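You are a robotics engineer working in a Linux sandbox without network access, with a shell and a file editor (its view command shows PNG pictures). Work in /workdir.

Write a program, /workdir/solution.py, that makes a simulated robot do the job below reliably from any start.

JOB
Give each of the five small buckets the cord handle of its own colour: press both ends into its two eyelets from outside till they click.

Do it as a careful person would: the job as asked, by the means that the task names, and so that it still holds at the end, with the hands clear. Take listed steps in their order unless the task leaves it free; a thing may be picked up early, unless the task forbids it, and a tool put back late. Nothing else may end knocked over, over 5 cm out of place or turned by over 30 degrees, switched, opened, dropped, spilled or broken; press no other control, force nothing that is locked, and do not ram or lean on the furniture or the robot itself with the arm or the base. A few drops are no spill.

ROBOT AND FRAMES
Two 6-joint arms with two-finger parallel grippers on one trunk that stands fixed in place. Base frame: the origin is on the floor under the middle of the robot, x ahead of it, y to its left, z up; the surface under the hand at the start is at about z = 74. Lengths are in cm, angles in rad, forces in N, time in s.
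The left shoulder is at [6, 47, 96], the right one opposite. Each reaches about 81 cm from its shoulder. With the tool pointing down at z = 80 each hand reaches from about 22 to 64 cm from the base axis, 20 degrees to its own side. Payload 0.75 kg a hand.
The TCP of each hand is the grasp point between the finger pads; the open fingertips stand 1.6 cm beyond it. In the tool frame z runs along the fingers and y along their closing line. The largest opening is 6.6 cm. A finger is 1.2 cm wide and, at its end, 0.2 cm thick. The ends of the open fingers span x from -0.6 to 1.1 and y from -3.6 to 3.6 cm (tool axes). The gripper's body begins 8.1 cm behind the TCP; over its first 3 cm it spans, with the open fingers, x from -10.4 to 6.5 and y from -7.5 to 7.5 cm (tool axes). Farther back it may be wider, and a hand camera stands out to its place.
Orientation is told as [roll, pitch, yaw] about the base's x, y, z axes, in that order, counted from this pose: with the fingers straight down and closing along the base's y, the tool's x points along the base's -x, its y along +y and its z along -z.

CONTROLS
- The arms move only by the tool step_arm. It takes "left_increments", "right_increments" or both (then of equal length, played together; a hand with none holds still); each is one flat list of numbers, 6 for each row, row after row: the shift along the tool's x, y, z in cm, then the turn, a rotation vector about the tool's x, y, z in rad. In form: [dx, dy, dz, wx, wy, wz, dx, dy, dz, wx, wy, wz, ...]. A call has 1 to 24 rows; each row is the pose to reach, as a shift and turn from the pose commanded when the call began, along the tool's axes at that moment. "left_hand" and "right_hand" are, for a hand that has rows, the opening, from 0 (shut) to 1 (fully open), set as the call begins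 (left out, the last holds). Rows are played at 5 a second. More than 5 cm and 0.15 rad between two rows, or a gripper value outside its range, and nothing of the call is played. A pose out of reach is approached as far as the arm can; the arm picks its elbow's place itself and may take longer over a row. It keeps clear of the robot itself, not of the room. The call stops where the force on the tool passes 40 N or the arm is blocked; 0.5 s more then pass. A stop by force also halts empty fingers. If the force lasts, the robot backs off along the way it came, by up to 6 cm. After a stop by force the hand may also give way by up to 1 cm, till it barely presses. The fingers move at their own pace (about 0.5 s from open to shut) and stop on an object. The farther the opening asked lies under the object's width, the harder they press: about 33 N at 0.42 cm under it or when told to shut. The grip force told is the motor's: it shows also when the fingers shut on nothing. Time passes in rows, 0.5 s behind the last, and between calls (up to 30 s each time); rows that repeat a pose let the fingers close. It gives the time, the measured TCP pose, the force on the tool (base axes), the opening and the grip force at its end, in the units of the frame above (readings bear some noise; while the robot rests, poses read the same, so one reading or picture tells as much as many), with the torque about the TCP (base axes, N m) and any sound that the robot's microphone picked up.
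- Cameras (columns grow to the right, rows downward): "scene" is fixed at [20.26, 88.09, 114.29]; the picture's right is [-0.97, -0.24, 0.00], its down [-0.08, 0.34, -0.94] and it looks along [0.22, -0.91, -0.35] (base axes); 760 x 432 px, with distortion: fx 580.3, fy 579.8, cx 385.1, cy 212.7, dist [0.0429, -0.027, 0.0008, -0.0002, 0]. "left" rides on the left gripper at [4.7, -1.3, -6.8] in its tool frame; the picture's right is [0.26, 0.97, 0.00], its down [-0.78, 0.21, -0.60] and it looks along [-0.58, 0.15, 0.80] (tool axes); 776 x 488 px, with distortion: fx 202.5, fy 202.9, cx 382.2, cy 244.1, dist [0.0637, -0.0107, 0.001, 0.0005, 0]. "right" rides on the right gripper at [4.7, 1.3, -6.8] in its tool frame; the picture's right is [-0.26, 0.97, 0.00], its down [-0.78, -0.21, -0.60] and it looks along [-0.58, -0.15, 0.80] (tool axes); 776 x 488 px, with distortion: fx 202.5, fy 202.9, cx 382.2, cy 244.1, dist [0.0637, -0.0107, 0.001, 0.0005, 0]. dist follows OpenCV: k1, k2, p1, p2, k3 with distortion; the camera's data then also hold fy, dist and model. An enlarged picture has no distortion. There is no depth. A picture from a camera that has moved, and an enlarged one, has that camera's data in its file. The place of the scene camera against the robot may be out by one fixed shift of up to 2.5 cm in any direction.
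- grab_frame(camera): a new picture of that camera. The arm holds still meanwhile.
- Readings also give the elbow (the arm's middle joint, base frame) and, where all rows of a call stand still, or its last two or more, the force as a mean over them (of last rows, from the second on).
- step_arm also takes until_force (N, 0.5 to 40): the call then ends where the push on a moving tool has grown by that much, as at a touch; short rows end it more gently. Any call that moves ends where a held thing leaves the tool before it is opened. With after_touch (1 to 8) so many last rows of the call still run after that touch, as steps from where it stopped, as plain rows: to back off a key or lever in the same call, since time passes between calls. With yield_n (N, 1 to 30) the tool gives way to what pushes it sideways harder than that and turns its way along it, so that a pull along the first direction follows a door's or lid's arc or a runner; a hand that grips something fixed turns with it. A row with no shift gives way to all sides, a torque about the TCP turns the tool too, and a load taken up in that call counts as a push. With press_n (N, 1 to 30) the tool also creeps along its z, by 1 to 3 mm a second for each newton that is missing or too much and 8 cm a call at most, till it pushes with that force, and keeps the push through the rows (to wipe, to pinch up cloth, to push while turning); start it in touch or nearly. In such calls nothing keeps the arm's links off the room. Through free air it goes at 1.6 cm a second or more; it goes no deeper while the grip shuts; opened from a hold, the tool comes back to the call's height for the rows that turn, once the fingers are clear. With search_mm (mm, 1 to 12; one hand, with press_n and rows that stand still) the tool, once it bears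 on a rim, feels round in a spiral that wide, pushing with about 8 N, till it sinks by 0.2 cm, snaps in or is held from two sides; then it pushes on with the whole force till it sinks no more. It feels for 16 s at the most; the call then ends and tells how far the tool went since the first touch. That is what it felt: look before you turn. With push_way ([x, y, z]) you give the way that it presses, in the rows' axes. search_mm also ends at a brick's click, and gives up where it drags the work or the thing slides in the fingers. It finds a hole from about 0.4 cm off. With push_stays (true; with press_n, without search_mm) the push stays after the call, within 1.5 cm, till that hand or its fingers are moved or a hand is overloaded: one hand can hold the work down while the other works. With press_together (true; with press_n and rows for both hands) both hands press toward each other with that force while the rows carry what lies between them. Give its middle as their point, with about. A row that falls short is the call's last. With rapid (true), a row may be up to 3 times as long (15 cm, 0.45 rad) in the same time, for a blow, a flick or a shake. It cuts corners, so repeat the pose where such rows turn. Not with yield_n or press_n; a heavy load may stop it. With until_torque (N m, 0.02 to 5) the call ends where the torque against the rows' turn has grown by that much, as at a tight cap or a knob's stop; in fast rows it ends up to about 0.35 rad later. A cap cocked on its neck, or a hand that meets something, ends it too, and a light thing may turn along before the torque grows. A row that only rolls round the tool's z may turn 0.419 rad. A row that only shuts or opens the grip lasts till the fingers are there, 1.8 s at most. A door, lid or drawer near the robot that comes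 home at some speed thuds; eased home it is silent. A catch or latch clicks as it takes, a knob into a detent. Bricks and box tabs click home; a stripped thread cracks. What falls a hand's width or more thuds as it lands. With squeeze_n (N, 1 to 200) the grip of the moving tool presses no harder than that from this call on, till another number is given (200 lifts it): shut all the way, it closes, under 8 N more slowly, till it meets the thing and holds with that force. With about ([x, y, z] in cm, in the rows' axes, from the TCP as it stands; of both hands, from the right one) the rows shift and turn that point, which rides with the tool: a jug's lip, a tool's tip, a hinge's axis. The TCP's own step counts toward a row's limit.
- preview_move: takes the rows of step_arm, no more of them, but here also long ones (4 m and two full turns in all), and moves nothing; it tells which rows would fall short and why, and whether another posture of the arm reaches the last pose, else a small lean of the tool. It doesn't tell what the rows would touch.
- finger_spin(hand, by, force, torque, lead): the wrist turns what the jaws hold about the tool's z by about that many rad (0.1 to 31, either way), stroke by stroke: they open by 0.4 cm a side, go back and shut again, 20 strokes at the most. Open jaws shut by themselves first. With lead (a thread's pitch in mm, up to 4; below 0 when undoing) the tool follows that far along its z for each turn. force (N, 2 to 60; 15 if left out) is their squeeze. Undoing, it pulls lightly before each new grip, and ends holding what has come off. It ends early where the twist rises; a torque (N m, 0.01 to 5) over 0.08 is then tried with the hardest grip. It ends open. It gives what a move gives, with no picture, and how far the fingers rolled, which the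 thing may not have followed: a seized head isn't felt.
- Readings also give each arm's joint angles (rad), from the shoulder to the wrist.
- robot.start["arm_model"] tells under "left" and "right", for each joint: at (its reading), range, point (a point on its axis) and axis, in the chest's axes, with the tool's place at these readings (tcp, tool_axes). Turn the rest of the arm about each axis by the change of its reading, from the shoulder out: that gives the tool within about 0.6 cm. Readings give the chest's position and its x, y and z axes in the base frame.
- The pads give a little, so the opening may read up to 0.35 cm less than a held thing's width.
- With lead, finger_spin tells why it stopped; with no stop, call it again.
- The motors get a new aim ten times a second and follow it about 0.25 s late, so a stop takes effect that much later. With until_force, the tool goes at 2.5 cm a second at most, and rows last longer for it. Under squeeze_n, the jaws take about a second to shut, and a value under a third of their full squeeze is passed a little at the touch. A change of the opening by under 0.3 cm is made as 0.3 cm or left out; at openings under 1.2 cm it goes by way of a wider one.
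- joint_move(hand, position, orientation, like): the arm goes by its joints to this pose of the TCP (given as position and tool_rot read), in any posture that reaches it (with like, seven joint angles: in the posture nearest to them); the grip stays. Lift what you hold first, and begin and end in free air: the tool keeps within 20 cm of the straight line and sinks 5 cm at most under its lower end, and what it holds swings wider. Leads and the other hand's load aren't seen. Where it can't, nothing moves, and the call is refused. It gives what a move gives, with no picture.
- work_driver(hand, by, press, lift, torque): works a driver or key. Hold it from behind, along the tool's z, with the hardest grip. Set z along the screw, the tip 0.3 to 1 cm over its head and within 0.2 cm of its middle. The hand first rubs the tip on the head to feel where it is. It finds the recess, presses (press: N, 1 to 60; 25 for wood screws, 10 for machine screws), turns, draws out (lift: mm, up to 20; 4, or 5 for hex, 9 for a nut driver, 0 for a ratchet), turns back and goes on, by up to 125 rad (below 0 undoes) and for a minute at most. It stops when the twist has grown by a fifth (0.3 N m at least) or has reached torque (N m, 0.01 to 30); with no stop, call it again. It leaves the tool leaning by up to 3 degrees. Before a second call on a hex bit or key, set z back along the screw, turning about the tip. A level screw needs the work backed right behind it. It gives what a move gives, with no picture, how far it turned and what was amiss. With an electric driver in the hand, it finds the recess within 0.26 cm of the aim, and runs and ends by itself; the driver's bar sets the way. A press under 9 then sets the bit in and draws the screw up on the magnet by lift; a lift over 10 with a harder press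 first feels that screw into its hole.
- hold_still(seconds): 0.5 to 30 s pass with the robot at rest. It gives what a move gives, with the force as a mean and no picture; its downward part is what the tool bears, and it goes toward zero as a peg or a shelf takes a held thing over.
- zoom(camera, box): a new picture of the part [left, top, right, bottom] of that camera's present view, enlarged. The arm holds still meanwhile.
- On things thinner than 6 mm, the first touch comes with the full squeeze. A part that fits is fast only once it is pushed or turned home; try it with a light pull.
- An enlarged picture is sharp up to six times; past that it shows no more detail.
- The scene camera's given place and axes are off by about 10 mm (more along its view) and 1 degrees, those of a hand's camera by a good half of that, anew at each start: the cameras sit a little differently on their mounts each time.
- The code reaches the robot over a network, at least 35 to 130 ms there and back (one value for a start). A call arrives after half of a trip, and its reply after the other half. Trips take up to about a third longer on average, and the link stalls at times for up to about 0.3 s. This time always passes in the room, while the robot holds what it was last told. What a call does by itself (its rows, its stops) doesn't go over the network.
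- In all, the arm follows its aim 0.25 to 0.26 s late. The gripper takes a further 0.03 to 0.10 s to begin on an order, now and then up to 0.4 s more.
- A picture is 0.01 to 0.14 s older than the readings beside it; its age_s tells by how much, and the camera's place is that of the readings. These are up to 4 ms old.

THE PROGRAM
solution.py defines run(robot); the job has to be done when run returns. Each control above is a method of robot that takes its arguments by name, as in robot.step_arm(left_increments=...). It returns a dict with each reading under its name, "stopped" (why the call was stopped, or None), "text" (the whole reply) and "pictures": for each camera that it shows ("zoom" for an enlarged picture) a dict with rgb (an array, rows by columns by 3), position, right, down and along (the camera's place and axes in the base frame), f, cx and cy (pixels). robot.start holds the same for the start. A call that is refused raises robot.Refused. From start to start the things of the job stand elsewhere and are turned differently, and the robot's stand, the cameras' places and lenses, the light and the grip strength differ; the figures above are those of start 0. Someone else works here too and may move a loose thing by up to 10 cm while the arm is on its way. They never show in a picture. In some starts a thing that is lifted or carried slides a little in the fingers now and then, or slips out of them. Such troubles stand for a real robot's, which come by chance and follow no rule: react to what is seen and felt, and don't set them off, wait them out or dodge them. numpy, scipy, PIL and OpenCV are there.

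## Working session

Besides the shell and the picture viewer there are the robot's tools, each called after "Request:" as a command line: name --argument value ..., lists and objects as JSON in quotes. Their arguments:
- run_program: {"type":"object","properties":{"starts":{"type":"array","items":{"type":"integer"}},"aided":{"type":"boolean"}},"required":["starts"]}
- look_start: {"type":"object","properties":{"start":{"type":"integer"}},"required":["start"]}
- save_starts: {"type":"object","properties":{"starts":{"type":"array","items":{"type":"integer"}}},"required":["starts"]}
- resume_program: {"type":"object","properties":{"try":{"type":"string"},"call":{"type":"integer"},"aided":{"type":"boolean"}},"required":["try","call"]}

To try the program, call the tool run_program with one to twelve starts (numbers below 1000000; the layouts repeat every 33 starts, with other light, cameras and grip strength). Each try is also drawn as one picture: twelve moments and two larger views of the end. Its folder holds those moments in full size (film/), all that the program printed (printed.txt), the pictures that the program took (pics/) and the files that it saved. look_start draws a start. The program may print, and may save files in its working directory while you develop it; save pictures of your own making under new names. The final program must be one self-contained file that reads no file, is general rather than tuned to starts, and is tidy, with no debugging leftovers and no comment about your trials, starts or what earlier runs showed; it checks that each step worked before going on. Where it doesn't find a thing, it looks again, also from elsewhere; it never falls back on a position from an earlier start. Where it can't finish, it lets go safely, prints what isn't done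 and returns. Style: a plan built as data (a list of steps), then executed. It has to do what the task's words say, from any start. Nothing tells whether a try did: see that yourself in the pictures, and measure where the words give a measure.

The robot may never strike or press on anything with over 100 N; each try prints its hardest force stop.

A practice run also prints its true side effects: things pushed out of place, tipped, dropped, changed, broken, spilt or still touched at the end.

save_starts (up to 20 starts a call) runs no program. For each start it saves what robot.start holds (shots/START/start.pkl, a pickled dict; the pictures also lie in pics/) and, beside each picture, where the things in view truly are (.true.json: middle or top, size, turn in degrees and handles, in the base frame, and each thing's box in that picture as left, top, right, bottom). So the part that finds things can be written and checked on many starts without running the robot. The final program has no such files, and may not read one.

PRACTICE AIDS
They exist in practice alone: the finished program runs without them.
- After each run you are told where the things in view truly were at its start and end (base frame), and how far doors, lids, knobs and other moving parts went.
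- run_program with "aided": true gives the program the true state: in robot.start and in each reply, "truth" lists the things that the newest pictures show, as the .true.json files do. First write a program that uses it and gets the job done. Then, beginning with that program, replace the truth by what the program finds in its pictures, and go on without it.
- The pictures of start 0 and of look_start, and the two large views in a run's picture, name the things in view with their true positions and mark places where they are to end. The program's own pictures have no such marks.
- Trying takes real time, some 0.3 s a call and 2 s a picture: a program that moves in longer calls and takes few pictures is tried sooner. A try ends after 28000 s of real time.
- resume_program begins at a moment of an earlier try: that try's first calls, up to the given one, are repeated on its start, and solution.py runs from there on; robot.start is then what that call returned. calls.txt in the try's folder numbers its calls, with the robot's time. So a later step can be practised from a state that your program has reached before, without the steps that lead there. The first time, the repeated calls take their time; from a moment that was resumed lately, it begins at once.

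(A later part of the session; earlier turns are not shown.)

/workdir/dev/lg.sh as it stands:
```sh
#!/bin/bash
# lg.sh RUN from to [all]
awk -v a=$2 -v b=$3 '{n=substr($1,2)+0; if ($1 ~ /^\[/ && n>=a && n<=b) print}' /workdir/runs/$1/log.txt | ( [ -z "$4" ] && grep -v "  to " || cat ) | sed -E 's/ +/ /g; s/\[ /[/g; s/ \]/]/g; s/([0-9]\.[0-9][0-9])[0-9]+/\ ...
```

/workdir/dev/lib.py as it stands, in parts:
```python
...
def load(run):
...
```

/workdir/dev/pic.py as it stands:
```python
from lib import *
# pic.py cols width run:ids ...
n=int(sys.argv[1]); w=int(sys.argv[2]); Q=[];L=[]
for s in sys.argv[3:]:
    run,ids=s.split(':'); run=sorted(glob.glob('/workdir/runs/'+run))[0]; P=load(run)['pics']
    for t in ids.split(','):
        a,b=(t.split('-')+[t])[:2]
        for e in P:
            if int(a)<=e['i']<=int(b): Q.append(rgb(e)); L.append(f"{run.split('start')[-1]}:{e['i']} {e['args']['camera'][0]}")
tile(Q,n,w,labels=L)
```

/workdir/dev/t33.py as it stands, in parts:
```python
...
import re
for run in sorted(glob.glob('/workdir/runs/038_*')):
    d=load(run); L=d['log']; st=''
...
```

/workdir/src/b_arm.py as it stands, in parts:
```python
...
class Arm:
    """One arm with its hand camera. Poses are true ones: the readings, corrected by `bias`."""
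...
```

View /workdir/runs/038_start137/film.png

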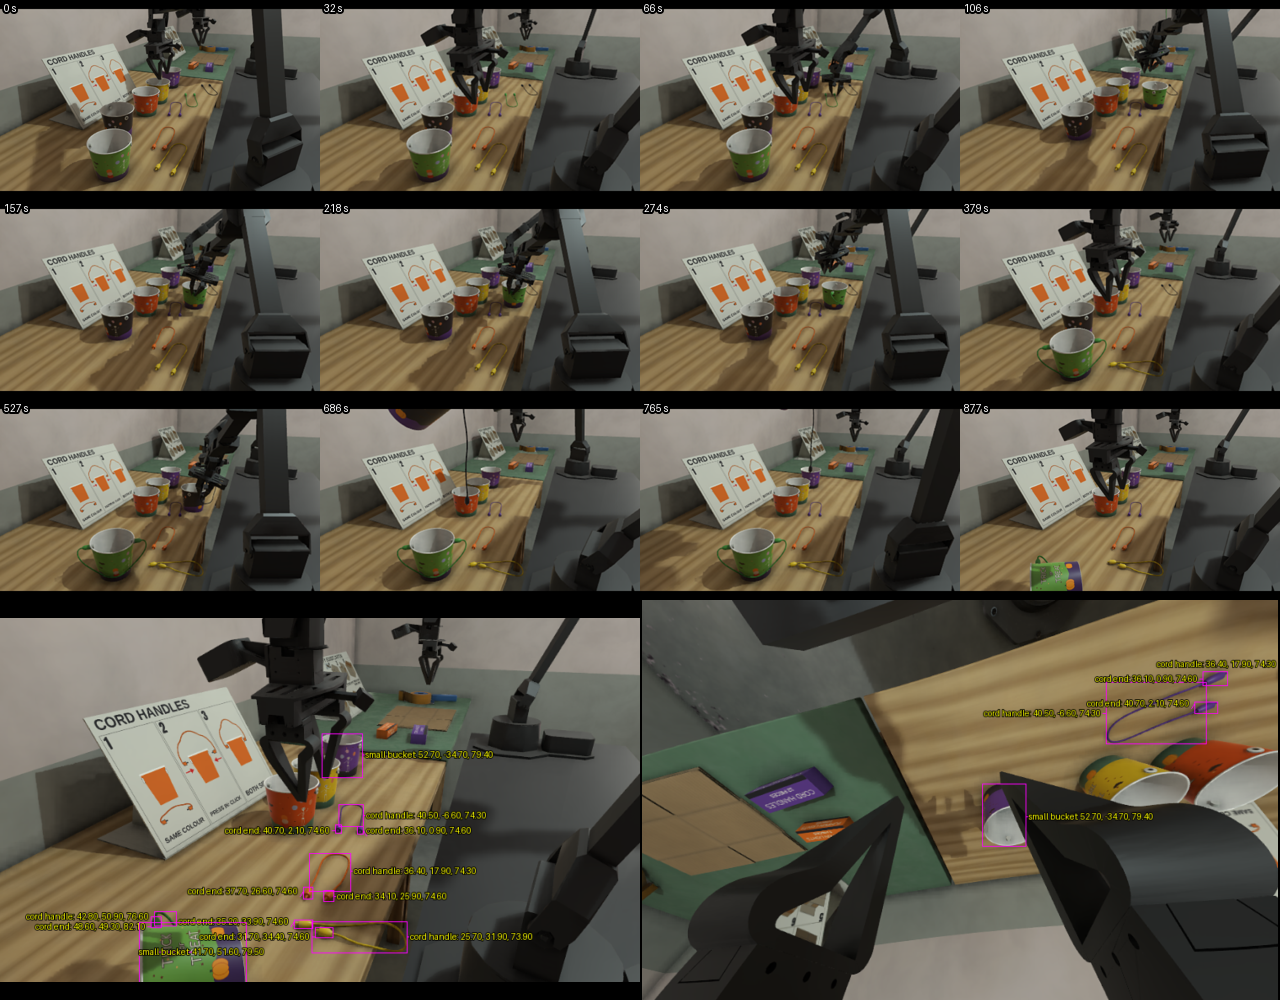

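```bash
cd /workdir; dev/lg.sh 038_start137 437 468 1 | grep -v -E "ready|STATE" | cut -c1-150; dev/lg.sh 038_start137 486 606 | grep plug | cut -c1-120; cd dev; python3 pic.py 4 420 038_start137:436,437,446,447,450,456,465,467,490,492,600,604
```

```text
[437] washer [0.06 0.08] 25.0
[437] ENTER 2 [0.04, 0.11] [[0.16, -0.02, 0.04], [0.21, 0.02, 0.06]] [[-0.09, -0.32, -0.07], [-0.30, 0.04 , -0.18]]
[438] squeeze 7 [[-0.18, -0.06, -0.1], [2., -4., 3.], [-0.24, -0.02, -0.16], [3., 2., -0.]]
[439] squeeze 12 [[-0.38, 0.23, -0.08], [7., -2., -1.], [-0.29, -0.13, -0.14], [9., 2., -1.]]
[440] squeeze 15 [[-0.42, 0.3 , -0.08], [10., -2., -0.], [-0.33, -0.14, -0.11], [12., -0., -1.]]
[441] HEARD snap
[441] squeeze 17 [[-0.64, 0.65, -0.07], [15., 0., -2.], [-0.48, -0.31, -0.07], [14., 0., -0.]]
[442] squeeze 19 [[-0.64, 0.65, -0.06], [16., 1., -1.], [-0.5 , -0.3 , -0.03], [17., -1., -1.]]
[443] RESULT black 1
[444] to left nudge err [0.06 0.12 0.03] F [-1.3 4. -2.1] trim [-1. -1. 3. 8. -3. -11.]
[444] to right nudge err [-0.12 0.08 0.04] F [-1.8 -1.3 -0.7] trim [-1. -1. 2. 2. -0. 1.]
[444] BACK 1.0 -1.13 1.06
[445] to left nudge err [-0.05 0.04 -0.02] F [-1.2 3. -1.2] trim [-1. 0. 1. 7. -1. -9.]
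[445] to right nudge err [0.04 0.03 -0.01] F [-1.7 -0.2 -1.3] trim [-0. -2. 2. 1. 1. 6.]
[445] BACK 0.6 -0.07 0.6
[446] eyelet left [32.22 -3.99 83.95] [0.02 1. 0.01] 12 0.2 rel [-1.10 0.14 0.97]
[447] eyelet right [31.29 -13.26 82.86] [-0.18 -0.98 0.01] 20 0.39 rel [-1.41 -0.10 -0.3]
[447] FAST left
[448] eyelet right [31.30 -13.20 82.80] [-0.19 -0.98 0.01] 20 0.39 rel [-1.47 -0.11 -0.36]
[449] to right [24.1 -15.2 91.9] err [0.11 -0.13 0.01] F [2.4 2.9 -0.6] w 1.12
[450] eyelet right [31.14 -13.60 83.07] [-0.11 -0.99 -0.00] 44 0.93 rel [-0.54 6.83 -7.82]
[451] to right [24.5 -16.2 85.6] err [0.54 0.75 1.56] F [-1. -0.7 16.3] w 1.12
[452] TROUBLE black press_ends_in a move was stopped: stopped in row 7 right hand: the force on the tool passed its limit at 40 N the readings are fro
[454] to left [33.5 0.1 99.] err [0.56 0.44 -0.07] F [-1.3 2.8 -6.4] w 1.12
[454] to right [30.8 -16.1 99.] err [-0.84 0.23 2.3] F [1. -1.7 0.8] w 1.12
[455] to left [33. 8.5 106.] err [0.51 0.59 0.53] F [3.4 -5. 1.5] w 1.12
[455] to right [33. -8.5 106.] err [-1.68 0.01 2.35] F [1.6 2.1 -0.8] w 1.12
[456] held left [-1.09 -0.02 0.73] [-0.99 -0.02 -0.05] 0.34 fault 1.39
[457] held right [-1.06 -0.01 1.17] [-0.99 0.02 0.06] 0.64 fault 0.75
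[458] to left [33. 8.5 106.] err [0.6 0.54 0.42] F [-0.2 -0.4 1.9] w 1.12
[458] to right [33. -8.5 106.] err [-1.69 0.06 2.2] F [-2.8 -3.7 -2.2] w 1.12
[459] to right [35.1 13. 99.8] err [-1.84 0.4 3.44] F [0.9 1. 1.4] w 1.15
[459] to left [35. 17. 128.] err [0.04 1.15 0.55] F [-0.1 1.9 -2.7] w 1.15
[461] to right [35.8 4.2 99.] err [-1.86 0.39 2.97] F [3.7 3.7 -1.9] w 6.6
[462] to right [35.8 4.2 99.] err [-1.68 0.37 2.53] F [-4. -4.1 1.] w 6.6
[462] to left [35. 17. 128.] err [0.17 0.81 0.17] F [-0.7 2.2 -2.3] w 1.15
[465] plug 0.84 0 [35.51 15.17 97.23] [0.08 -0.06 -0.99] in hand [-2.7 2.38 10.85] [-0.99 0.04 0.08]
[466] to right [35.7 11. 99.5] err [-2.16 0.48 2.49] F [-2.5 -5.1 0.2] w 3.4
[467] plug 0.06 0 [35.51 15.45 96.80] [0.11 -0.10 -0.98] in hand [-4.46 1.88 4.83] [-0.99 -0.00 0.11]
[467] TROUBLE black take_both_ends the black cord's end is not where it was
[490] plug 0.82 0 [35.85 15.50 97.66] [0.09 -0.05 -0.99] in hand [-1.42 3.02 10.91] [-0.99 0.06 0.10]
[492] plug 0.0 0 [35.67 17.30 99.93] [-0.05 -0.12 -0.99] in hand [-1.40 2.27 5.53] [-0.97 -0.17 0.10]
[515] plug 0.78 0 [35.86 15.32 97.48] [0.1 -0.04 -0.99] in hand [-1.46 2.83 10.74] [-0.99 0.07 0.10]
[517] plug 0.19 0 [35.86 15.57 97.13] [0.11 -0.08 -0.99] in hand [-3.85 1.71 4.82] [-0.99 -0.01 0.13]
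[540] plug 0.74 0 [35.76 15.38 97.47] [0.09 -0.11 -0.98] in hand [-1.16 2.76 11.06] [-0.99 0.07 0.03]
[542] plug 0.5 0 [35.80 15.27 97.32] [0.10 -0.08 -0.99] in hand [-3.35 1.42 4.76] [-0.98 -0.01 0.19]
[544] plug 0.29 0 [35.64 16.28 98.28] [0.04 -0.07 -0.99] in hand [-2.31 1.55 1.83] [-0.98 -0.06 0.18]
[567] plug 0.75 0 [35.67 15.26 97.72] [0.08 -0.01 -0.99] in hand [-0.72 2.67 10.88] [-0.98 0.08 0.14]
[569] plug 0.29 0 [35.69 15.51 97.45] [0.09 -0.07 -0.99] in hand [-3.21 1.67 4.9] [-0.99 -0.01 0.11]
[592] plug 0.82 0 [35.42 15.53 97.33] [0.08 -0.05 -0.99] in hand [-1.12 2.10 11.08] [-0.99 0.08 0.1]
[594] plug 0.49 0 [35.46 15.64 97.09] [0.10 -0.07 -0.99] in hand [-2.75 1.47 4.63] [-0.98 0.00 0.15]
[596] plug 0.7 0 [35.06 15.93 97.20] [0.10 -0.06 -0.99] in hand [-2.22 1.02 1.42] [-0.98 -0.01 0.19]
[598] plug 0.55 0 [34.52 15.19 97.43] [0.09 -0.02 -0.99] in hand [-1.83 1.15 0.12] [-0.96 -0.03 0.24]
[600] plug 0.58 0 [34.07 14.8 97.38] [0.07 -0.06 -0.99] in hand [-1.65 1.11 0.24] [-0.97 -0.06 0.20]
[602] plug 0.66 0 [34.26 14.66 97.36] [0.07 -0.08 -0.99] in hand [-1.59 1.06 0.59] [-0.98 -0.07 0.17]
[604] TROUBLE black take_both_ends the fingers did not get the plug properly
```

View /workdir/dev/m.jpg

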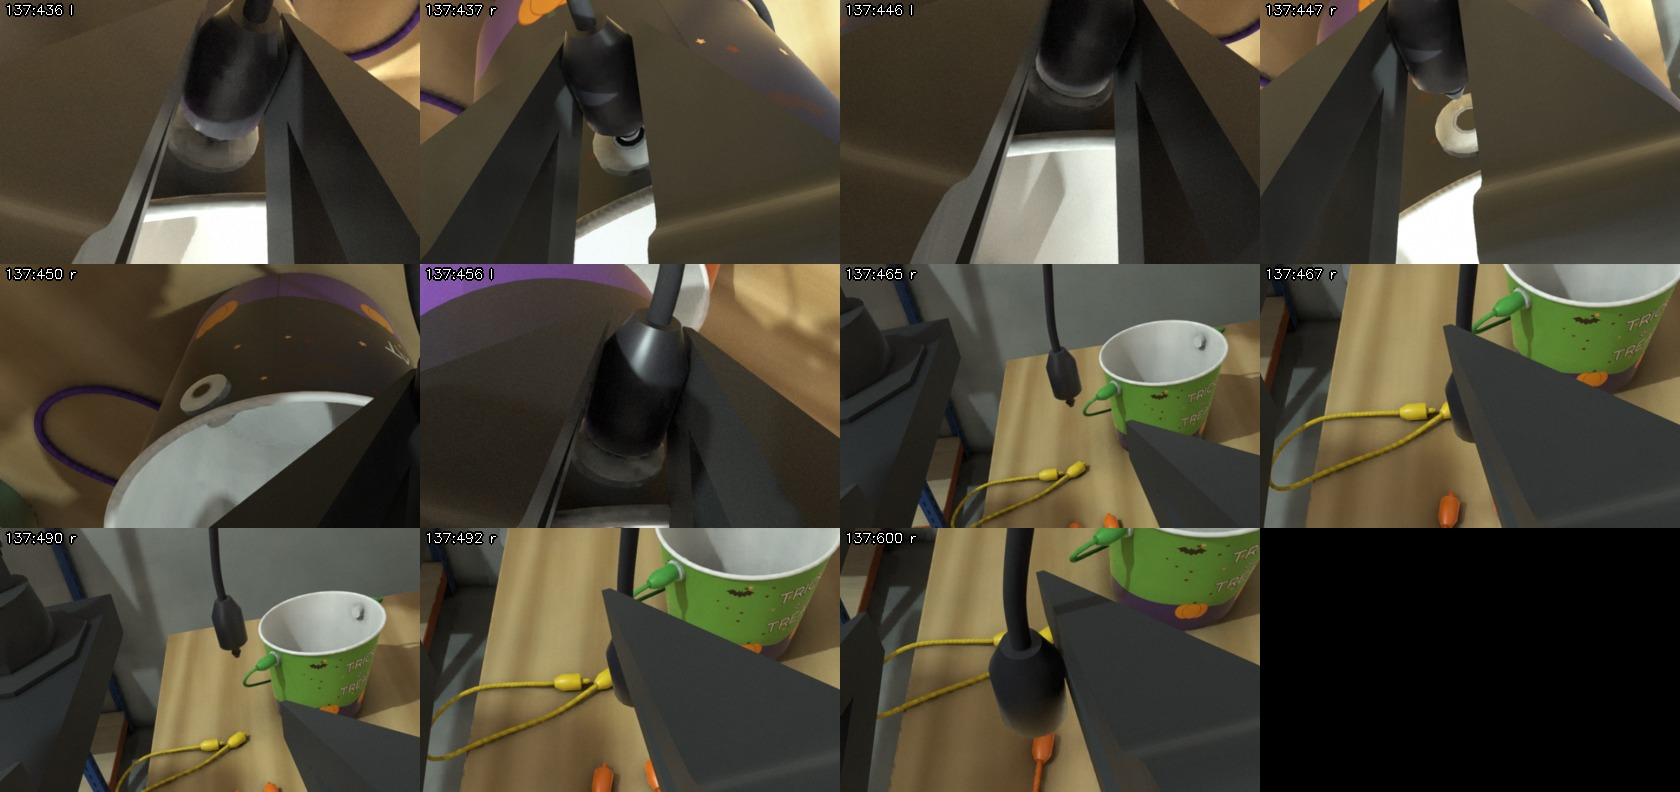

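```bash
cd /workdir; cat > dev/ents.py <<'EOF'
import sys,glob,re,collections
C=collections.defaultdict(list); B=[]
for run in sorted(glob.glob('/workdir/runs/'+sys.argv[1]+'*')):
    out=''
    for l in open(run+'/log.txt'):
        w=l.split()
        if 'STATE' in l and 'press_ends' in l: out+='\n   '+w[0]+w[2][:3]+' '
        if ' ENTER ' in l:
            m=eval(re.search(r'ENTER \d+ (\[.*?\])',l).group(1)); out+=f' m{w[2]}:'+'/'.join(f'{x:.2f}'[1:] if x<1 else '1+' for x in m); C[w[2]].append(m)
        if ' RESULT ' in l: out+='='+w[3]
        if ' BACK 1.0' in l: out+=f'(b{w[4]})'
        if ' FAST ' in l: out+='F'
    if len(sys.argv)>2: print(run[-8:],''.join('\n'+x for x in out.split('\n') if ':' in x))
for k,v in sorted(C.items()): print('mode',k,len(v),'all in',sum(max(m)<.19 for m in v),'one+washer',sum(min(m)<.19<=max(m)<.7 for m in v))
EOF
python3 dev/ents.py 038 1; python3 - <<'EOF'
import pickle
d=pickle.load(open('/workdir/runs/038_start137/log.pkl','rb'))['log']
print(d[451]['text']); print(d[452]['right_position'],d[451]['right_position'],d[450]['right_position'])
EOF
```

```text
start132 
   [110]gre  m1:.61/1+ m2:.04/.43=1(b0.83)F m0:.51 m0:.39 m0:.52 m0:.48 m0:.64
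   [266]gre  m0:.27 m0:.37 m0:.31 m0:.04=1(b-0.01)
   [422]ora  m2:.04/.52=1(b0.78)F m0:.05=1(b0.04)
   [540]yel  m2:.74/1+ m2:.53/.76 m1:.31/.08=1(b1.11)F m0:.06=1(b0.05)
   [730]bla  m2:.56/.26 m2:1+/.78 m1:.10/.35=1(b0.71)F m0:.04=1(b0.03)
start133 
start134 
   [85]pur  m2:.04/.10=2(b0.1)
   [186]bla  m1:.20/.35 m2:.69/.14=1(b0.98)F m0:.04=1(b0.09)
   [347]gre  m1:.08/.04=2(b0.11)
   [449]yel  m1:.08/.71 m1:.09/.26=2(b0.14)
   [566]ora  m1:.59/.16=1(b1.01)F m0:.06=1(b0.0)
start135 
   [82]gre  m1:.10/.06=2(b0.06)
   [189]pur  m1:1+/1+ m2:.04/.08=2(b0.08)
   [361]bla  m2:.26/.14=1(b1.07)F m0:.24 m0:.12=1(b0.07)
start136 
   [89]pur  m2:.82/1+ m1:.10/.07=1(b1.01)F m0:.04=1(b0.06)
   [237]gre  m2:.08/.23=2(b0.07)
   [348]bla  m1:.06/1+ m2:.10/.23=2(b0.09)
   [470]yel  m1:.81/.08 m2:.07/.34=1(b1.09)F m0:.42 m0:.38 m0:.08=1(b0.17)
   [660]ora  m1:1+/1+ m2:.08/.61=1(b1.0)F m0:.06=1(b0.03)
start137 
   [80]gre  m2:1+/.03 m1:.47/.07=1(b0.94)F m0:.30 m0:.27 m0:.10=1(b0.16)
   [345]bla  m2:.04/.11=1(b1.06)F
start138 
start139 
   [101]gre  m1:.07/.04=2(b0.1)
   [201]yel  m2:.77/.72 m1:1+/.24 m2:.68/.78 m2:1+/.07 m2:.50/1+
   [384]yel  m1:.08/.04=2(b0.07)
   [485]pur  m2:.71/.70 m2:1+/.24 m1:.05/.81 m1:.07/.11=2(b0.03)
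   [663]bla  m1:.27/1+ m2:.09/.04=2(b0.07)
   [800]ora  m2:.11/.66=1(b1.1)F m0:.08=1(b0.04)
start140 
start141 
   [82]gre  m1:.09/.05=2(b0.1)
   [189]bla  m2:1+/.07 m2:.32/1+ m2:.90/.29 m2:1+/1+
   [340]bla  m1:.08/1+
   [408]bla  m1:.06/.04=2(b0.05)
   [527]yel  m1:.11/.04=2(b0.06)
   [629]ora  m1:.08/.07=2(b0.06)
   [754]pur  m2:.04/.44=1(b1.15)F m0:.04=1(b0.08)
start142 
   [86]bla  m2:.41/.08=1(b1.05)F m0:.04=1(b0.09)
   [206]pur  m2:1+/.23
   [276]pur  m2:.02/.04=2(b0.08)
   [377]yel  m2:.09/.24=2(b0.1)
   [482]gre  m2:.68/.33 m1:1+/.40 m1:.56/.47 m1:.04/.09=2(b0.06)
   [692]ora  m1:.81/1+ m2:1+/1+ m2:.06/.07=2(b0.03)
mode 0 27 all in 14 one+washer 0
mode 1 30 all in 11 one+washer 5
mode 2 37 all in 6 one+washer 12
time_s: 564.9
left_position: [33.59, -0.97, 83.49]
left_tool_rot: [0.281, -0.192, -1.741]
left_contact_force: [-6.4, 3.8, 2.7]
left_torque: [-1.01, -0.85, -0.63]
left_grip_width: 1.12
left_gripper_force: 27.5
left_joint angles: [1.089, 0.637, 0.0, 1.428, -0.161, 0.763, -0.527]
left_elbow: [16.49, 26.9, 116.59]
right_position: [31.1, -16.2, 85.05]
right_tool_rot: [0.255, -0.164, 1.522]
right_contact_force: [11.2, -2.9, -5.1]
right_torque: [0.2, 1.01, -0.61]
right_grip_width: 1.12
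right_gripper_force: 28.5
right_joint angles: [0.742, 0.37, 0.0, 1.833, 0.344, 1.035, -0.995]
right_elbow: [18.1, -35.9, 121.8]
right joints allow a turn about the tool's z of: [4.014, -1.92]
chest position: [0.01, -0.0, 95.98]
chest axes: [[1.0, 0.0, 0.0], [0.0, 1.0, 0.0], [0.0, 0.0, 1.0]]
stops so far: 3, the hardest at 40 N
stopped in row 7 (right hand): the force on the tool passed its limit at 40 N (the readings are from after the stop); the commanded pose is now the measured one
[31.1, -16.17, 85.09] [31.1, -16.2, 85.05] [25.37, -15.45, 87.29]
```

```bash
cd /workdir; for n in 132 135 136 137; do echo $n; grep -B1 "ENTER 0" runs/038_start$n/log.txt | grep -v '^--' | paste - - | sed -E 's/ +/ /g; s/\[ /[/g; s/[()]//g' | cut -c1-150; done; dev/lg.sh 038_start132 132 175 | grep -v -E "ready|squeeze|washer" | cut -c1-130;  dev/lg.sh 038_start132 228 244 | grep -v -E "ready|squeeze|washer" | cut -c1-130
```

```text
132
[172] washer [0.371 0.353] 35.096542	[172] ENTER 0 [0.51] [[0.212, -0.002, -0. ]] [[0.006, -0.014, -0.343]]
[188] washer [-0.06 0.39] 38.52143	[188] ENTER 0 [0.39] [[0.304, 0.143, 0.07 ]] [[0.131, 0.344, -0.096]]
[201] washer [-0.18 0.486] 41.661247	[201] ENTER 0 [0.52] [[0.336, 0.067, 0.063]] [[0.142, 0.318, -0.273]]
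[217] washer [0.055 0.473] 29.292477	[217] ENTER 0 [0.48] [[0.196, -0.058, 0.069]] [[-0.173, 0.004, -0.726]]
[238] washer [-0.356 0.532] 37.894344	[238] ENTER 0 [0.64] [[0.333, -0.167, -0.715]] [[-0.086, 0.545, 0.649]]
[282] washer [0.267 0.007] 24.832798	[282] ENTER 0 [0.27] [[0.236, 0.014, 0.029]] [[-0.054, 0.142, -0.062]]
[298] washer [0.167 0.333] 37.89803	[298] ENTER 0 [0.37] [[0.115, 0.078, 0.234]] [[-0.13 , 0.065, -0.311]]
[311] washer [-0.295 0.094] 26.618801	[311] ENTER 0 [0.31] [[0.232, -0.064, 0.044]] [[-0.066, 0.283, -0.051]]
[323] washer [0.012 0.04 ] 28.06014	[323] ENTER 0 [0.04] [[0.198, 0.068, 0.066]] [[-0.189, 0.281, 0.097]]
[459] washer [0.027 0.04 ] 27.676126	[459] ENTER 0 [0.05] [[0.311, -0.032, -0.017]] [[-0.227, 0.104, -0.044]]
[627] washer [-0.047 0.031] 27.206324	[627] ENTER 0 [0.06] [[0.199, -0.014, 0.006]] [[-0.228, -0.187, 0.066]]
[819] washer [0.005 0.04 ] 27.138252	[819] ENTER 0 [0.04] [[0.319, -0.01 , -0.053]] [[-0.291, 0.082, -0.094]]
135
[401] washer [-0.184 0.152] 32.538177	[401] ENTER 0 [0.24] [[0.165, 0.048, 0.037]] [[-0.205, -0.016, -0.124]]
[415] washer [0.042 0.113] 33.1101	[415] ENTER 0 [0.12] [[0.201, 0.016, 0.049]] [[-0.102, -0.125, -0.093]]
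136
[155] washer [0.019 0.04 ] 28.44334	[155] ENTER 0 [0.04] [[0.32 , 0.039, -0.011]] [[-0.32 , 0.109, -0.025]]
[530] washer [0.111 0.4 ] 38.91202	[530] ENTER 0 [0.42] [[0.195, -0.017, 0.046]] [[-0.091, 0.125, -0.231]]
[542] washer [-0.358 -0.122] 17.946064	[542] ENTER 0 [0.38] [[0.284, -0.01 , 0.026]] [[-0.139, 0.153, -0.057]]
[557] washer [0.013 0.08 ] 26.648546	[557] ENTER 0 [0.08] [[0.287, -0.027, 0.016]] [[-0.146, 0.087, -0.106]]
[721] washer [-0.002 0.06 ] 29.614851	[721] ENTER 0 [0.06] [[0.257, 0.028, 0.063]] [[-0.206, 0.049, -0.17 ]]
137
[151] washer [-0.18 0.24] 35.64956	[151] ENTER 0 [0.3] [[0.287, 0.01 , 0.009]] [[-0.209, -0.014, -0.199]]
[167] washer [0.26 0.08] 31.271126	[167] ENTER 0 [0.27] [[0.191, 0.019, 0.1 ]] [[-0.131, -0.118, -0.19 ]]
[183] washer [0.02 0.095] 27.845848	[183] ENTER 0 [0.1] [[0.171, 0.025, -0.018]] [[-0.14 , -0.001, -0.151]]
[132] eyelet right [40.01 5.32 83.41] [-0.06 -0.99 0.00] 7 0.21 rel [-2.40 -0.46 0.94]
[134] eyelet left [40.53 15.63 83.17] [-0.18 0.98 0.00] 45 0.96 rel [-1.47 -7.36 -7.94]
[135] eyelet right [42.73 4.36 82.92] [0.15 -0.98 0.01] 44 0.71 rel [-0.49 9.29 -7.95]
[138] eyelet left [40.58 15.64 83.12] [-0.18 0.98 0.00] 42 0.85 rel [-1.38 -0.09 -0.02]
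[139] eyelet right [42.59 4.31 82.90] [0.15 -0.98 0.00] 36 0.63 rel [-1.47 -0.14 0.06]
[140] held left [-1.11 0.00 1.00] [-0.98 -0.00 0.16] 0.61 fault 0.2
[141] held right [-1.00 -0.02 1.40] [-0.98 -0.00 0.18] 0.62 fault 0.55
[144] eyelet left [40.62 15.65 83.12] [-0.18 0.98 0.] 34 0.73 rel [-0.80 -0.02 -0.04]
[145] eyelet right [42.60 4.31 82.88] [0.15 -0.98 0.00] 37 0.64 rel [-0.97 0.02 -0.12]
[151] ENTER 2 [0.04, 0.43] [[0.23, 0.01, -0.00], [0.25, -0.00, -0.04]] [[-0.17, -0.27 , -0.11], [0.09, 0.23 , -0.34]]
[154] HEARD snap
[155] RESULT green 1
[156] BACK 1.0 -0.7 0.83
[157] BACK 0.6 0.13 0.63
[158] eyelet left [41.53 13.86 83.30] [-0.25 0.96 0.] 7 0.09 rel [-2.41 -0.57 0.07]
[159] eyelet right [42.03 5.57 82.84] [0.12 -0.99 0.00] 35 0.63 rel [-1.65 -0.13 -0.02]
[159] FAST left
[160] eyelet right [42.03 5.58 82.83] [0.12 -0.99 0.00] 35 0.62 rel [-1.66 -0.13 -0.03]
[162] eyelet right [42.06 5.57 82.78] [0.12 -0.99 0.00] 31 0.6 rel [-1.30 -0.13 -0.08]
[163] held right [-1.01 -0.01 1.41] [-0.98 0.00 0.16] 0.59 fault 0.61
[166] eyelet right [42.10 5.47 82.89] [0.13 -0.99 0.00] 34 0.56 rel [-0.71 -0.02 -0.00]
[172] ENTER 0 [0.51] [[0.21, -0.00, -0.]] [[0.00, -0.01, -0.34]]
[173] BACK 1.6 -0.65 1.62
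[174] eyelet right [42.42 5.45 82.99] [0.17 -0.98 -0.00] 40 0.98 rel [-1.53 0.61 0.57]
[230] eyelet right [42.42 5.60 82.72] [0.15 -0.98 -0.01] 34 0.53 rel [-0.85 -0.11 -0.15]
[238] ENTER 0 [0.64] [[0.33, -0.16, -0.71]] [[-0.08, 0.54, 0.64]]
[239] BACK 1.6 -0.54 1.28
[240] eyelet right [42.50 5.68 82.80] [0.14 -0.98 -0.02] 14 0.17 rel [-1.39 -0.39 -0.80]
[242] eyelet right [42.54 3.17 82.30] [0.15 -0.98 -0.01] 1 0.22 rel [0.93 6.81 -8.40]
[244] eyelet right [42.73 5.84 82.41] [0.14 -0.99 -0.01] 41 0.44 rel [-1.75 7.34 -11.31]
[244] TROUBLE green press_ends_in an eyelet of the green bucket was not found
[244] STATE green_recover cpu 36 t 329.0
```

```bash
cd /workdir; dev/lg.sh 038_start132 161 240 1 | grep -v -E "ready|squeeze|washer|held" | cut -c1-125 | awk 'NR<22 || NR>58'; cd dev; cat > t34.py <<'EOF'
from lib import *
import re
rows=[]
for run in sorted(glob.glob('/workdir/runs/038_*')):
    L=load(run)['log']; st=''; last=''
    for l in open(run+'/log.txt'):
        if 'STATE' in l: st=l
        if 'held' in l: last='aim'
        if 'ENTER' in l: last=''
        if 'press_ends' in st and 'nudge err' in l and last:
            i=int(l[1:l.index(']')]); s=l.split()[2]; err=np.array(re.search(r'err \[(.*?)\]',l).group(1).split(),float)
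            q=np.array(L[i-1][s+'_joint angles'])[Arm.JOINTS]; rows.append(np.r_[q[2],q[4],np.linalg.norm(err)])
rows=np.array(rows)
for k,edges in ((0,[0.8,1.1,1.2,1.3,1.4,1.5,1.6,1.8,2.3]),(1,[.3,.5,.6,.7,.8,.9,1.0,1.5])):
    for a,b in zip(edges,edges[1:]):
        m=(rows[:,k]>=a)&(rows[:,k]<b)
        if m.any(): print(k,a,b,m.sum(),np.percentile(rows[m,2],[50,90]).round(2))
EOF
python3 t34.py
```

```text
[161] to right [42.2 2.3 84.1] err [0.14 0.1 0.04] F [-4.4 -6.3 0.5] w 1.12
[162] eyelet right [42.06 5.57 82.78] [0.12 -0.99 0.00] 31 0.6 rel [-1.30 -0.13 -0.08]
[164] to right nudge err [0.06 0.07 0.12] F [2.6 4.3 0.] trim [-0. 0. 2. 1. 0. 3.]
[165] to right nudge err [0.06 0.04 0.07] F [-1.5 -1.5 0.2] trim [0. -0. 4. 1. 0. 4.]
[166] eyelet right [42.10 5.47 82.89] [0.13 -0.99 0.00] 34 0.56 rel [-0.71 -0.02 -0.00]
[167] to right nudge err [-0.03 0.01 -0.04] F [-0.9 -2. -1.] trim [-0. -1. 6. 1. -1. 4.]
[168] to right nudge err [0.16 0.13 0.55] F [0.3 0.3 0.8] trim [0. -0. 14. 1. -8. 4.]
[169] to right nudge err [-0.03 -0.02 -0.2] F [1.1 2.5 0.9] trim [0. -1. 11. 1. -4. 3.]
[170] to right nudge err [-0.01 0.04 -0.] F [-0.1 0.4 -0.4] trim [0. -1. 11. 1. -4. 7.]
[172] ENTER 0 [0.51] [[0.21, -0.00, -0.]] [[0.00, -0.01, -0.34]]
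[173] to right nudge err [-0.21 -0.05 -0.22] F [-1.6 -2.6 -0.7] trim [-2. -1. 7. 1. -3. 6.]
[173] BACK 1.6 -0.65 1.62
[174] eyelet right [42.42 5.45 82.99] [0.17 -0.98 -0.00] 40 0.98 rel [-1.53 0.61 0.57]
[175] to right [42.7 2.2 84.3] err [-0. 0.29 0.16] F [1.9 2. -1.4] w 1.12
[176] eyelet right [42.46 5.72 82.72] [0.14 -0.98 -0.00] 34 0.59 rel [-1.36 -0.00 -0.45]
[178] to right nudge err [0.11 0.22 0.42] F [2. 2.9 0.5] trim [-1. -0. 8. 2. -3. 1.]
[179] to right nudge err [0.01 -0.03 -0.05] F [3.1 3.2 0.8] trim [0. -1. 10. -2. -5. 6.]
[180] eyelet right [42.47 5.72 82.71] [0.14 -0.98 -0.00] 34 0.58 rel [-0.87 0.00 -0.00]
[181] to right nudge err [0.05 -0.06 -0.03] F [-1.7 -0.2 -0.1] trim [1. -1. 9. -1. -5. 7.]
[182] to right nudge err [0.03 -0.13 -0.16] F [0.9 1.4 -0.3] trim [2. -1. 5. -0. -2. 7.]
[183] to right nudge err [0.01 -0.01 0.11] F [-2.5 -3.8 -0.5] trim [2. -1. 7. 0. -6. 10.]
[223] eyelet right [42.57 5.68 82.64] [0.14 -0.98 -0.01] 41 0.6 rel [-1.56 6.97 -11.23]
[224] to right [36.3 1.6 85.2] err [-0.05 -0.09 -0.48] F [-0.3 1.2 1.] w 1.12
[225] to right [42.8 2.6 83.8] err [0.03 0.19 -0.1] F [-4.4 -6.8 0.6] w 1.12
[226] eyelet right [42.46 5.57 82.80] [0.15 -0.98 -0.01] 35 0.56 rel [-1.13 -0.17 0.25]
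[228] to right nudge err [0.23 0.25 0.72] F [-0.2 0.1 -0.6] trim [1. -1. 8. -1. -7. 6.]
[229] to right nudge err [0.07 0.04 0.04] F [1.8 2.3 0.1] trim [1. -3. 13. -1. -8. 7.]
[230] eyelet right [42.42 5.60 82.72] [0.15 -0.98 -0.01] 34 0.53 rel [-0.85 -0.11 -0.15]
[231] to right nudge err [0.01 -0.15 -0.31] F [2.9 3.7 -0.3] trim [2. -3. 6. 0. -4. 5.]
[232] to right nudge err [0.17 0.08 0.42] F [-1.2 -2.3 -0.4] trim [2. -2. 13. 3. -8. 4.]
[233] to right nudge err [0.08 0.03 0.09] F [3.3 2.7 3.] trim [3. -2. 15. 3. -7. 6.]
[234] to right nudge err [-0.06 -0.04 0.08] F [-0.6 -1.5 -0.2] trim [3. -1. 16. 1. -10. 7.]
[235] to right nudge err [-0. 0.07 0.2] F [-4.3 -6.5 -1.1] trim [2. -0. 19. 1. -13. 5.]
[236] to right nudge err [-0.15 -0.09 -0.72] F [2.7 5.1 -0.4] trim [2. -2. 10. 1. -4. 6.]
[238] ENTER 0 [0.64] [[0.33, -0.16, -0.71]] [[-0.08, 0.54, 0.64]]
[239] to right nudge err [-0.1 0.17 0.15] F [-0.2 0.2 1.2] trim [-1. -4. 18. 2. -9. 6.]
[239] BACK 1.6 -0.54 1.28
[240] eyelet right [42.50 5.68 82.80] [0.14 -0.98 -0.02] 14 0.17 rel [-1.39 -0.39 -0.80]
0 0.8 1.1 156 [0.12 0.28]
0 1.1 1.2 68 [0.12 0.22]
0 1.2 1.3 58 [0.1  0.19]
0 1.3 1.4 81 [0.09 0.24]
0 1.4 1.5 78 [0.11 0.19]
0 1.5 1.6 118 [0.1 0.2]
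0 1.6 1.8 159 [0.09 0.15]
0 1.8 2.3 42 [0.11 0.22]
1 0.5 0.6 11 [0.09 0.15]
1 0.6 0.7 66 [0.11 0.19]
1 0.7 0.8 115 [0.1  0.19]
1 0.8 0.9 100 [0.12 0.22]
1 0.9 1.0 92 [0.11 0.26]
1 1.0 1.5 373 [0.1  0.23]
```

```bash
cd /workdir/dev; cat > t35.py <<'EOF'
from lib import *
import re
rows=[]
for run in sorted(glob.glob('/workdir/runs/'+sys.argv[1]+'_*')):
    L=load(run)['log']
    for l in open(run+'/log.txt'):
        if ' ENTER ' in l and ' ENTER 0' not in l:
            i=int(l[1:l.index(']')]); m=eval(re.search(r'ENTER \d+ (\[.*?\])',l).group(1)); r=L[i-1]['read']
            V=np.array([eval(x) for x in re.findall(r'\((\[.*?\])\)',l)])
            q=[np.array(r[s+'_joint angles'])[Arm.JOINTS] for s in ('left','right')]
            rows.append((min(q[0][2],q[1][2]),int(run[-3:]),i,int(l.split()[2]),m,round(q[0][2],2),round(q[1][2],2),V[0].round(2),V[1].round(2),V[2].round(2),V[3].round(2)))
for r in sorted(rows): print(re.sub(r' +',' ',' '.join(map(str,r[1:]))).replace('0.','.'))
EOF
python3 t35.py 038
```

```text
139 529 2 [1.41, .24] .81 1.61 [ .24 -.06 -.01] [ .24 -.04 . ] [-.05 -.13 -.05] [-.12 .16 -.15]
141 268 2 [1.27, 1.41] .93 .86 [.19 .05 .03] [ .28 -. .04] [-.12 -.21 -.16] [-.27 .25 -.21]
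141 250 2 [.9, .29] 1.07 .88 [ .26 .03 -.02] [ .22 . -. ] [-.2 -.28 .03] [-.02 .28 -.21]
142 756 2 [.06, .07] 1.58 .88 [ .33 -.02 -.06] [.28 . .03] [-.31 -.16 -.07] [.07 .23 .02]
139 577 1 [.07, .11] .89 1.52 [ .28 -.06 .01] [ .3 .04 -.01] [ .17 -.25 -.05] [-.41 .23 .07]
139 318 2 [.5, 1.41] 1.21 .9 [ .26 -.06 .03] [.31 .03 .05] [-.34 -.04 -.17] [-.12 .28 -.09]
141 226 2 [.32, 1.41] .9 .98 [ .23 -. -.01] [.29 .04 .01] [-.2 -.26 -.05] [-.2 .12 -.3 ]
141 546 1 [.11, .04] .95 1.84 [ .25 -.02 .07] [ .25 -.04 .01] [-.08 -.27 -.2 ] [-.17 .15 -.02]
139 554 1 [.05, .81] .96 1.55 [.18 .03 .06] [ .26 -.05 .05] [-.11 -.15 -.07] [-.28 .06 -.1 ]
132 151 2 [.04, .43] 1.58 .97 [ .23 .01 -.01] [ .25 -. -.05] [-.18 -.27 -.12] [ .1 .23 -.34]
142 105 2 [.41, .08] 1.43 .99 [ .24 -.02 -.04] [ .28 -.04 -. ] [-.1 -.09 -.2 ] [-.09 .16 -.06]
141 427 1 [.06, .04] 1.02 1.17 [ .25 -.05 .01] [ .27 -.06 .03] [-.04 -.32 .06] [-.2 .22 -.09]
142 735 2 [1.22, 1.31] 1.62 1.02 [ .27 .02 -.04] [.25 .05 .01] [-.07 .05 -.33] [-.44 .17 -.11]
141 209 2 [1.03, .07] 1.06 1.03 [ .28 -.01 -.03] [ .27 -.03 -.01] [-.23 -.2 -.04] [-.2 .39 -.09]
141 101 1 [.09, .05] 1.31 1.04 [.25 .05 . ] [ .3 -.04 .02] [-.2 -.22 . ] [-.05 .34 -.02]
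139 296 2 [1.41, .07] 1.16 1.06 [ .22 -. -.01] [ .2 -.02 -.02] [-.13 -.01 -.34] [-.28 .09 -.04]
139 247 1 [1.41, .24] 1.09 1.51 [ .17 -. .07] [.21 .03 .05] [ .02 .04 -.37] [-.31 .12 -.03]
132 129 1 [.61, 1.41] 1.58 1.09 [ .16 -.02 .01] [.25 .05 .02] [-.37 .04 .01] [-.14 -.13 -.46]
139 273 2 [.68, .78] 1.09 1.21 [ .21 -.02 .02] [ .28 -.05 .07] [-.12 -.17 -.24] [-.32 .15 -. ]
141 359 1 [.08, 1.41] 1.2 1.1 [ .22 -.06 .06] [ .32 . -.02] [-.21 -.12 -.11] [-.21 .16 -.01]
141 651 1 [.08, .07] 1.75 1.13 [.22 .02 .01] [.19 .01 .02] [-.24 -.14 -.04] [-.02 .36 -.06]
142 557 1 [.56, .47] 1.13 1.18 [ .2 .04 -.02] [.26 . .04] [ .09 -.2 -.08] [-.08 .21 -.36]
139 120 1 [.07, .04] 1.15 1.59 [ .28 -.06 .02] [.25 .04 .01] [-.07 -.29 .01] [-.13 .11 -.15]
142 579 1 [.04, .09] 1.18 1.17 [ .27 -.04 . ] [ .28 -.05 .01] [ .11 -.28 -.1 ] [-.27 .15 -.09]
142 502 2 [.68, .33] 1.19 1.57 [ .28 -.01 .05] [.25 .02 . ] [-.28 -.14 -.04] [-.1 -.04 -.22]
136 703 2 [.08, .61] 1.2 1.74 [.25 .06 .04] [.26 .02 .03] [-.16 -.4 -.06] [ .02 -.11 -.33]
142 535 1 [1.02, .4] 1.25 1.22 [ .2 -.08 .08] [ .15 -.02 .09] [-.09 -.14 .03] [-.12 .3 -.08]
139 506 2 [.71, .7] 1.23 1.68 [ .3 -.04 -.01] [ .17 -.04 .06] [-.43 -.07 -.07] [-.06 -.19 -.39]
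136 511 2 [.07, .34] 1.24 1.8 [.32 .03 .04] [.22 .02 .04] [-.14 -.34 -.03] [ .04 -.04 -.31]
137 108 2 [1.41, .03] 1.24 1.78 [ .16 .02 -. ] [ .33 . -.04] [-.16 -.26 -.14] [-.36 .02 -.06]
142 225 2 [1.41, .23] 1.56 1.26 [ .32 -.03 .03] [ .3 -.01 .02] [-.02 .09 -.38] [-.33 .21 -.04]
142 400 2 [.09, .24] 1.27 1.63 [.23 . .01] [.21 .1 .06] [-.03 -.32 -.05] [ .06 .15 -.18]
137 130 1 [.47, .07] 1.29 1.81 [.25 .01 .01] [ .2 -.01 .03] [-.05 -.14 -.31] [-.27 .23 -.05]
141 774 2 [.04, .44] 1.32 1.64 [ .26 -.01 .02] [ .28 . -.02] [-.12 -.26 -.03] [-.06 .06 -.24]
139 222 2 [.77, .72] 1.32 1.34 [ .2 -.04 .04] [.3 .03 .06] [-.32 -.1 -.09] [-.48 .13 .01]
139 404 1 [.08, .04] 1.36 1.32 [ .25 .04 -.01] [ .21 -.05 -.01] [-.11 -.28 -.15] [-.12 .16 -.04]
142 711 1 [.81, 1.41] 1.66 1.34 [ .3 -.01 .04] [.24 .05 .02] [-.31 -.06 -.06] [-.24 . -.08]
136 490 1 [.81, .08] 1.34 1.82 [ .18 -. .03] [ .18 -.02 -.01] [-.14 -.28 -.04] [-.23 .24 -.06]
139 820 2 [.11, .66] 1.36 1.6 [ .24 -. .04] [ .2 -.05 -.03] [-.27 -.21 -.13] [-.16 -.11 -.24]
136 260 2 [.08, .23] 1.37 1.68 [ .22 -.05 .06] [.19 .03 .07] [-.21 -.36 -. ] [-.01 .17 -.22]
132 798 1 [.1, .35] 1.49 1.37 [ .23 -.05 .03] [ .3 -.01 .02] [ .08 -.26 -.02] [-.25 .23 -.12]
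139 684 1 [.27, 1.41] 1.37 1.63 [ .24 .05 -. ] [.2 .03 .06] [-.34 -.21 -.01] [-.05 -.03 -.31]
134 585 1 [.59, .16] 1.37 1.75 [.31 .02 .02] [ .24 -. . ] [ .11 -.21 -.33] [-.13 .15 -.12]
136 389 2 [.1, .23] 1.38 1.72 [ .27 -.01 -.03] [.22 .03 .01] [-.05 -.36 -.04] [-.15 .15 -.18]
139 701 2 [.09, .04] 1.4 1.56 [ .27 .03 -.04] [ .26 .03 -.02] [-.17 -.32 -.05] [-.14 .19 -.1 ]
136 681 1 [1.41, 1.41] 1.41 1.69 [ .27 -.02 -.02] [.17 .02 .01] [-.33 -.1 -. ] [-.2 -.01 -.15]
142 296 2 [.02, .04] 1.64 1.42 [ .3 -.03 -.05] [ .24 -.06 .01] [-.07 -.1 -.1 ] [-.28 .3 -.01]
134 485 1 [.09, .26] 1.44 1.85 [ .28 -.04 .03] [ .28 -.01 -. ] [ .1 -.31 -.04] [-.21 .04 -.12]
132 585 2 [.53, .76] 1.75 1.44 [ .24 .03 -.04] [ .22 -.02 .04] [-.31 -.28 -.03] [ .06 .18 -.32]
137 437 2 [.04, .11] 1.44 1.87 [ .16 -.03 .04] [.22 .02 .06] [-.09 -.32 -.07] [-.3 .04 -.18]
135 381 2 [.26, .14] 1.88 1.44 [ .25 .05 -.01] [ .28 -.04 .05] [ .02 -.04 -.13] [-.16 .51 -.02]
136 368 1 [.06, 1.41] 1.44 1.69 [ .26 -.03 .01] [ .23 -.04 -.05] [-.25 -.12 -.08] [-.31 -.02 -.05]
134 104 2 [.04, .1] 1.46 1.64 [ .34 -.06 -.04] [ .2 .01 -.02] [-.13 -.36 -.05] [-.18 .23 -.05]
132 608 1 [.31, .08] 1.66 1.47 [ .26 .03 -.01] [ .29 -. -.03] [ .01 -.21 -.06] [-.12 .2 -.08]
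134 225 2 [.69, .14] 1.49 1.64 [ .26 .05 -.01] [ .31 -.02 .01] [ .01 .06 -.39] [-.25 .18 -. ]
134 206 1 [.2, .35] 1.49 1.67 [ .22 -.06 .04] [ .23 .04 -.01] [ .08 -.27 -.21] [-.08 .24 -.1 ]
134 468 1 [.08, .71] 1.49 1.85 [.35 .07 . ] [ .17 -.07 .04] [-.28 -.13 -.06] [-.08 .02 -.25]
132 561 2 [.74, 1.41] 1.77 1.51 [ .18 -.05 .03] [ .26 -.01 -.02] [-.38 .04 -.07] [-.22 -.1 -.3 ]
132 441 2 [.04, .52] 1.7 1.52 [ .26 . -.02] [.23 .05 .06] [-.3 -.18 .04] [ .05 .04 -.31]
136 134 1 [.1, .07] 1.54 1.6 [ .27 -.03 .02] [ .32 -. -.01] [ . -.24 -.03] [-.22 .16 -.16]
135 209 1 [1.41, 1.41] 1.55 1.82 [ .21 -.06 -.02] [ .18 .04 -.02] [-.3 .03 .07] [-.33 . -.06]
134 367 1 [.08, .04] 1.56 1.88 [ .23 -.04 .05] [.27 .04 .07] [-.15 -.3 .03] [-.13 .25 -.06]
136 110 2 [.82, 1.41] 1.78 1.58 [ .26 -.03 .02] [.24 .06 .03] [-.45 -. -.08] [ .02 .02 -.38]
132 774 2 [1.41, .78] 1.72 1.59 [ .32 -.02 -. ] [ .26 -.03 -.02] [-.36 -.06 -.04] [-.06 .01 -.3 ]
135 102 1 [.1, .06] 1.59 1.84 [ .24 -.04 .02] [.17 .01 .05] [-.05 -.39 -.1 ] [-.21 .15 -.08]
132 752 2 [.56, .26] 1.63 1.6 [.25 .03 .05] [ .35 -.05 -.04] [-.07 -.32 -.08] [ .03 .12 -.38]
135 231 2 [.04, .08] 1.69 1.68 [.29 .03 .01] [ .26 .03 -.01] [-.37 -.04 -.11] [ .03 .01 -.13]
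```

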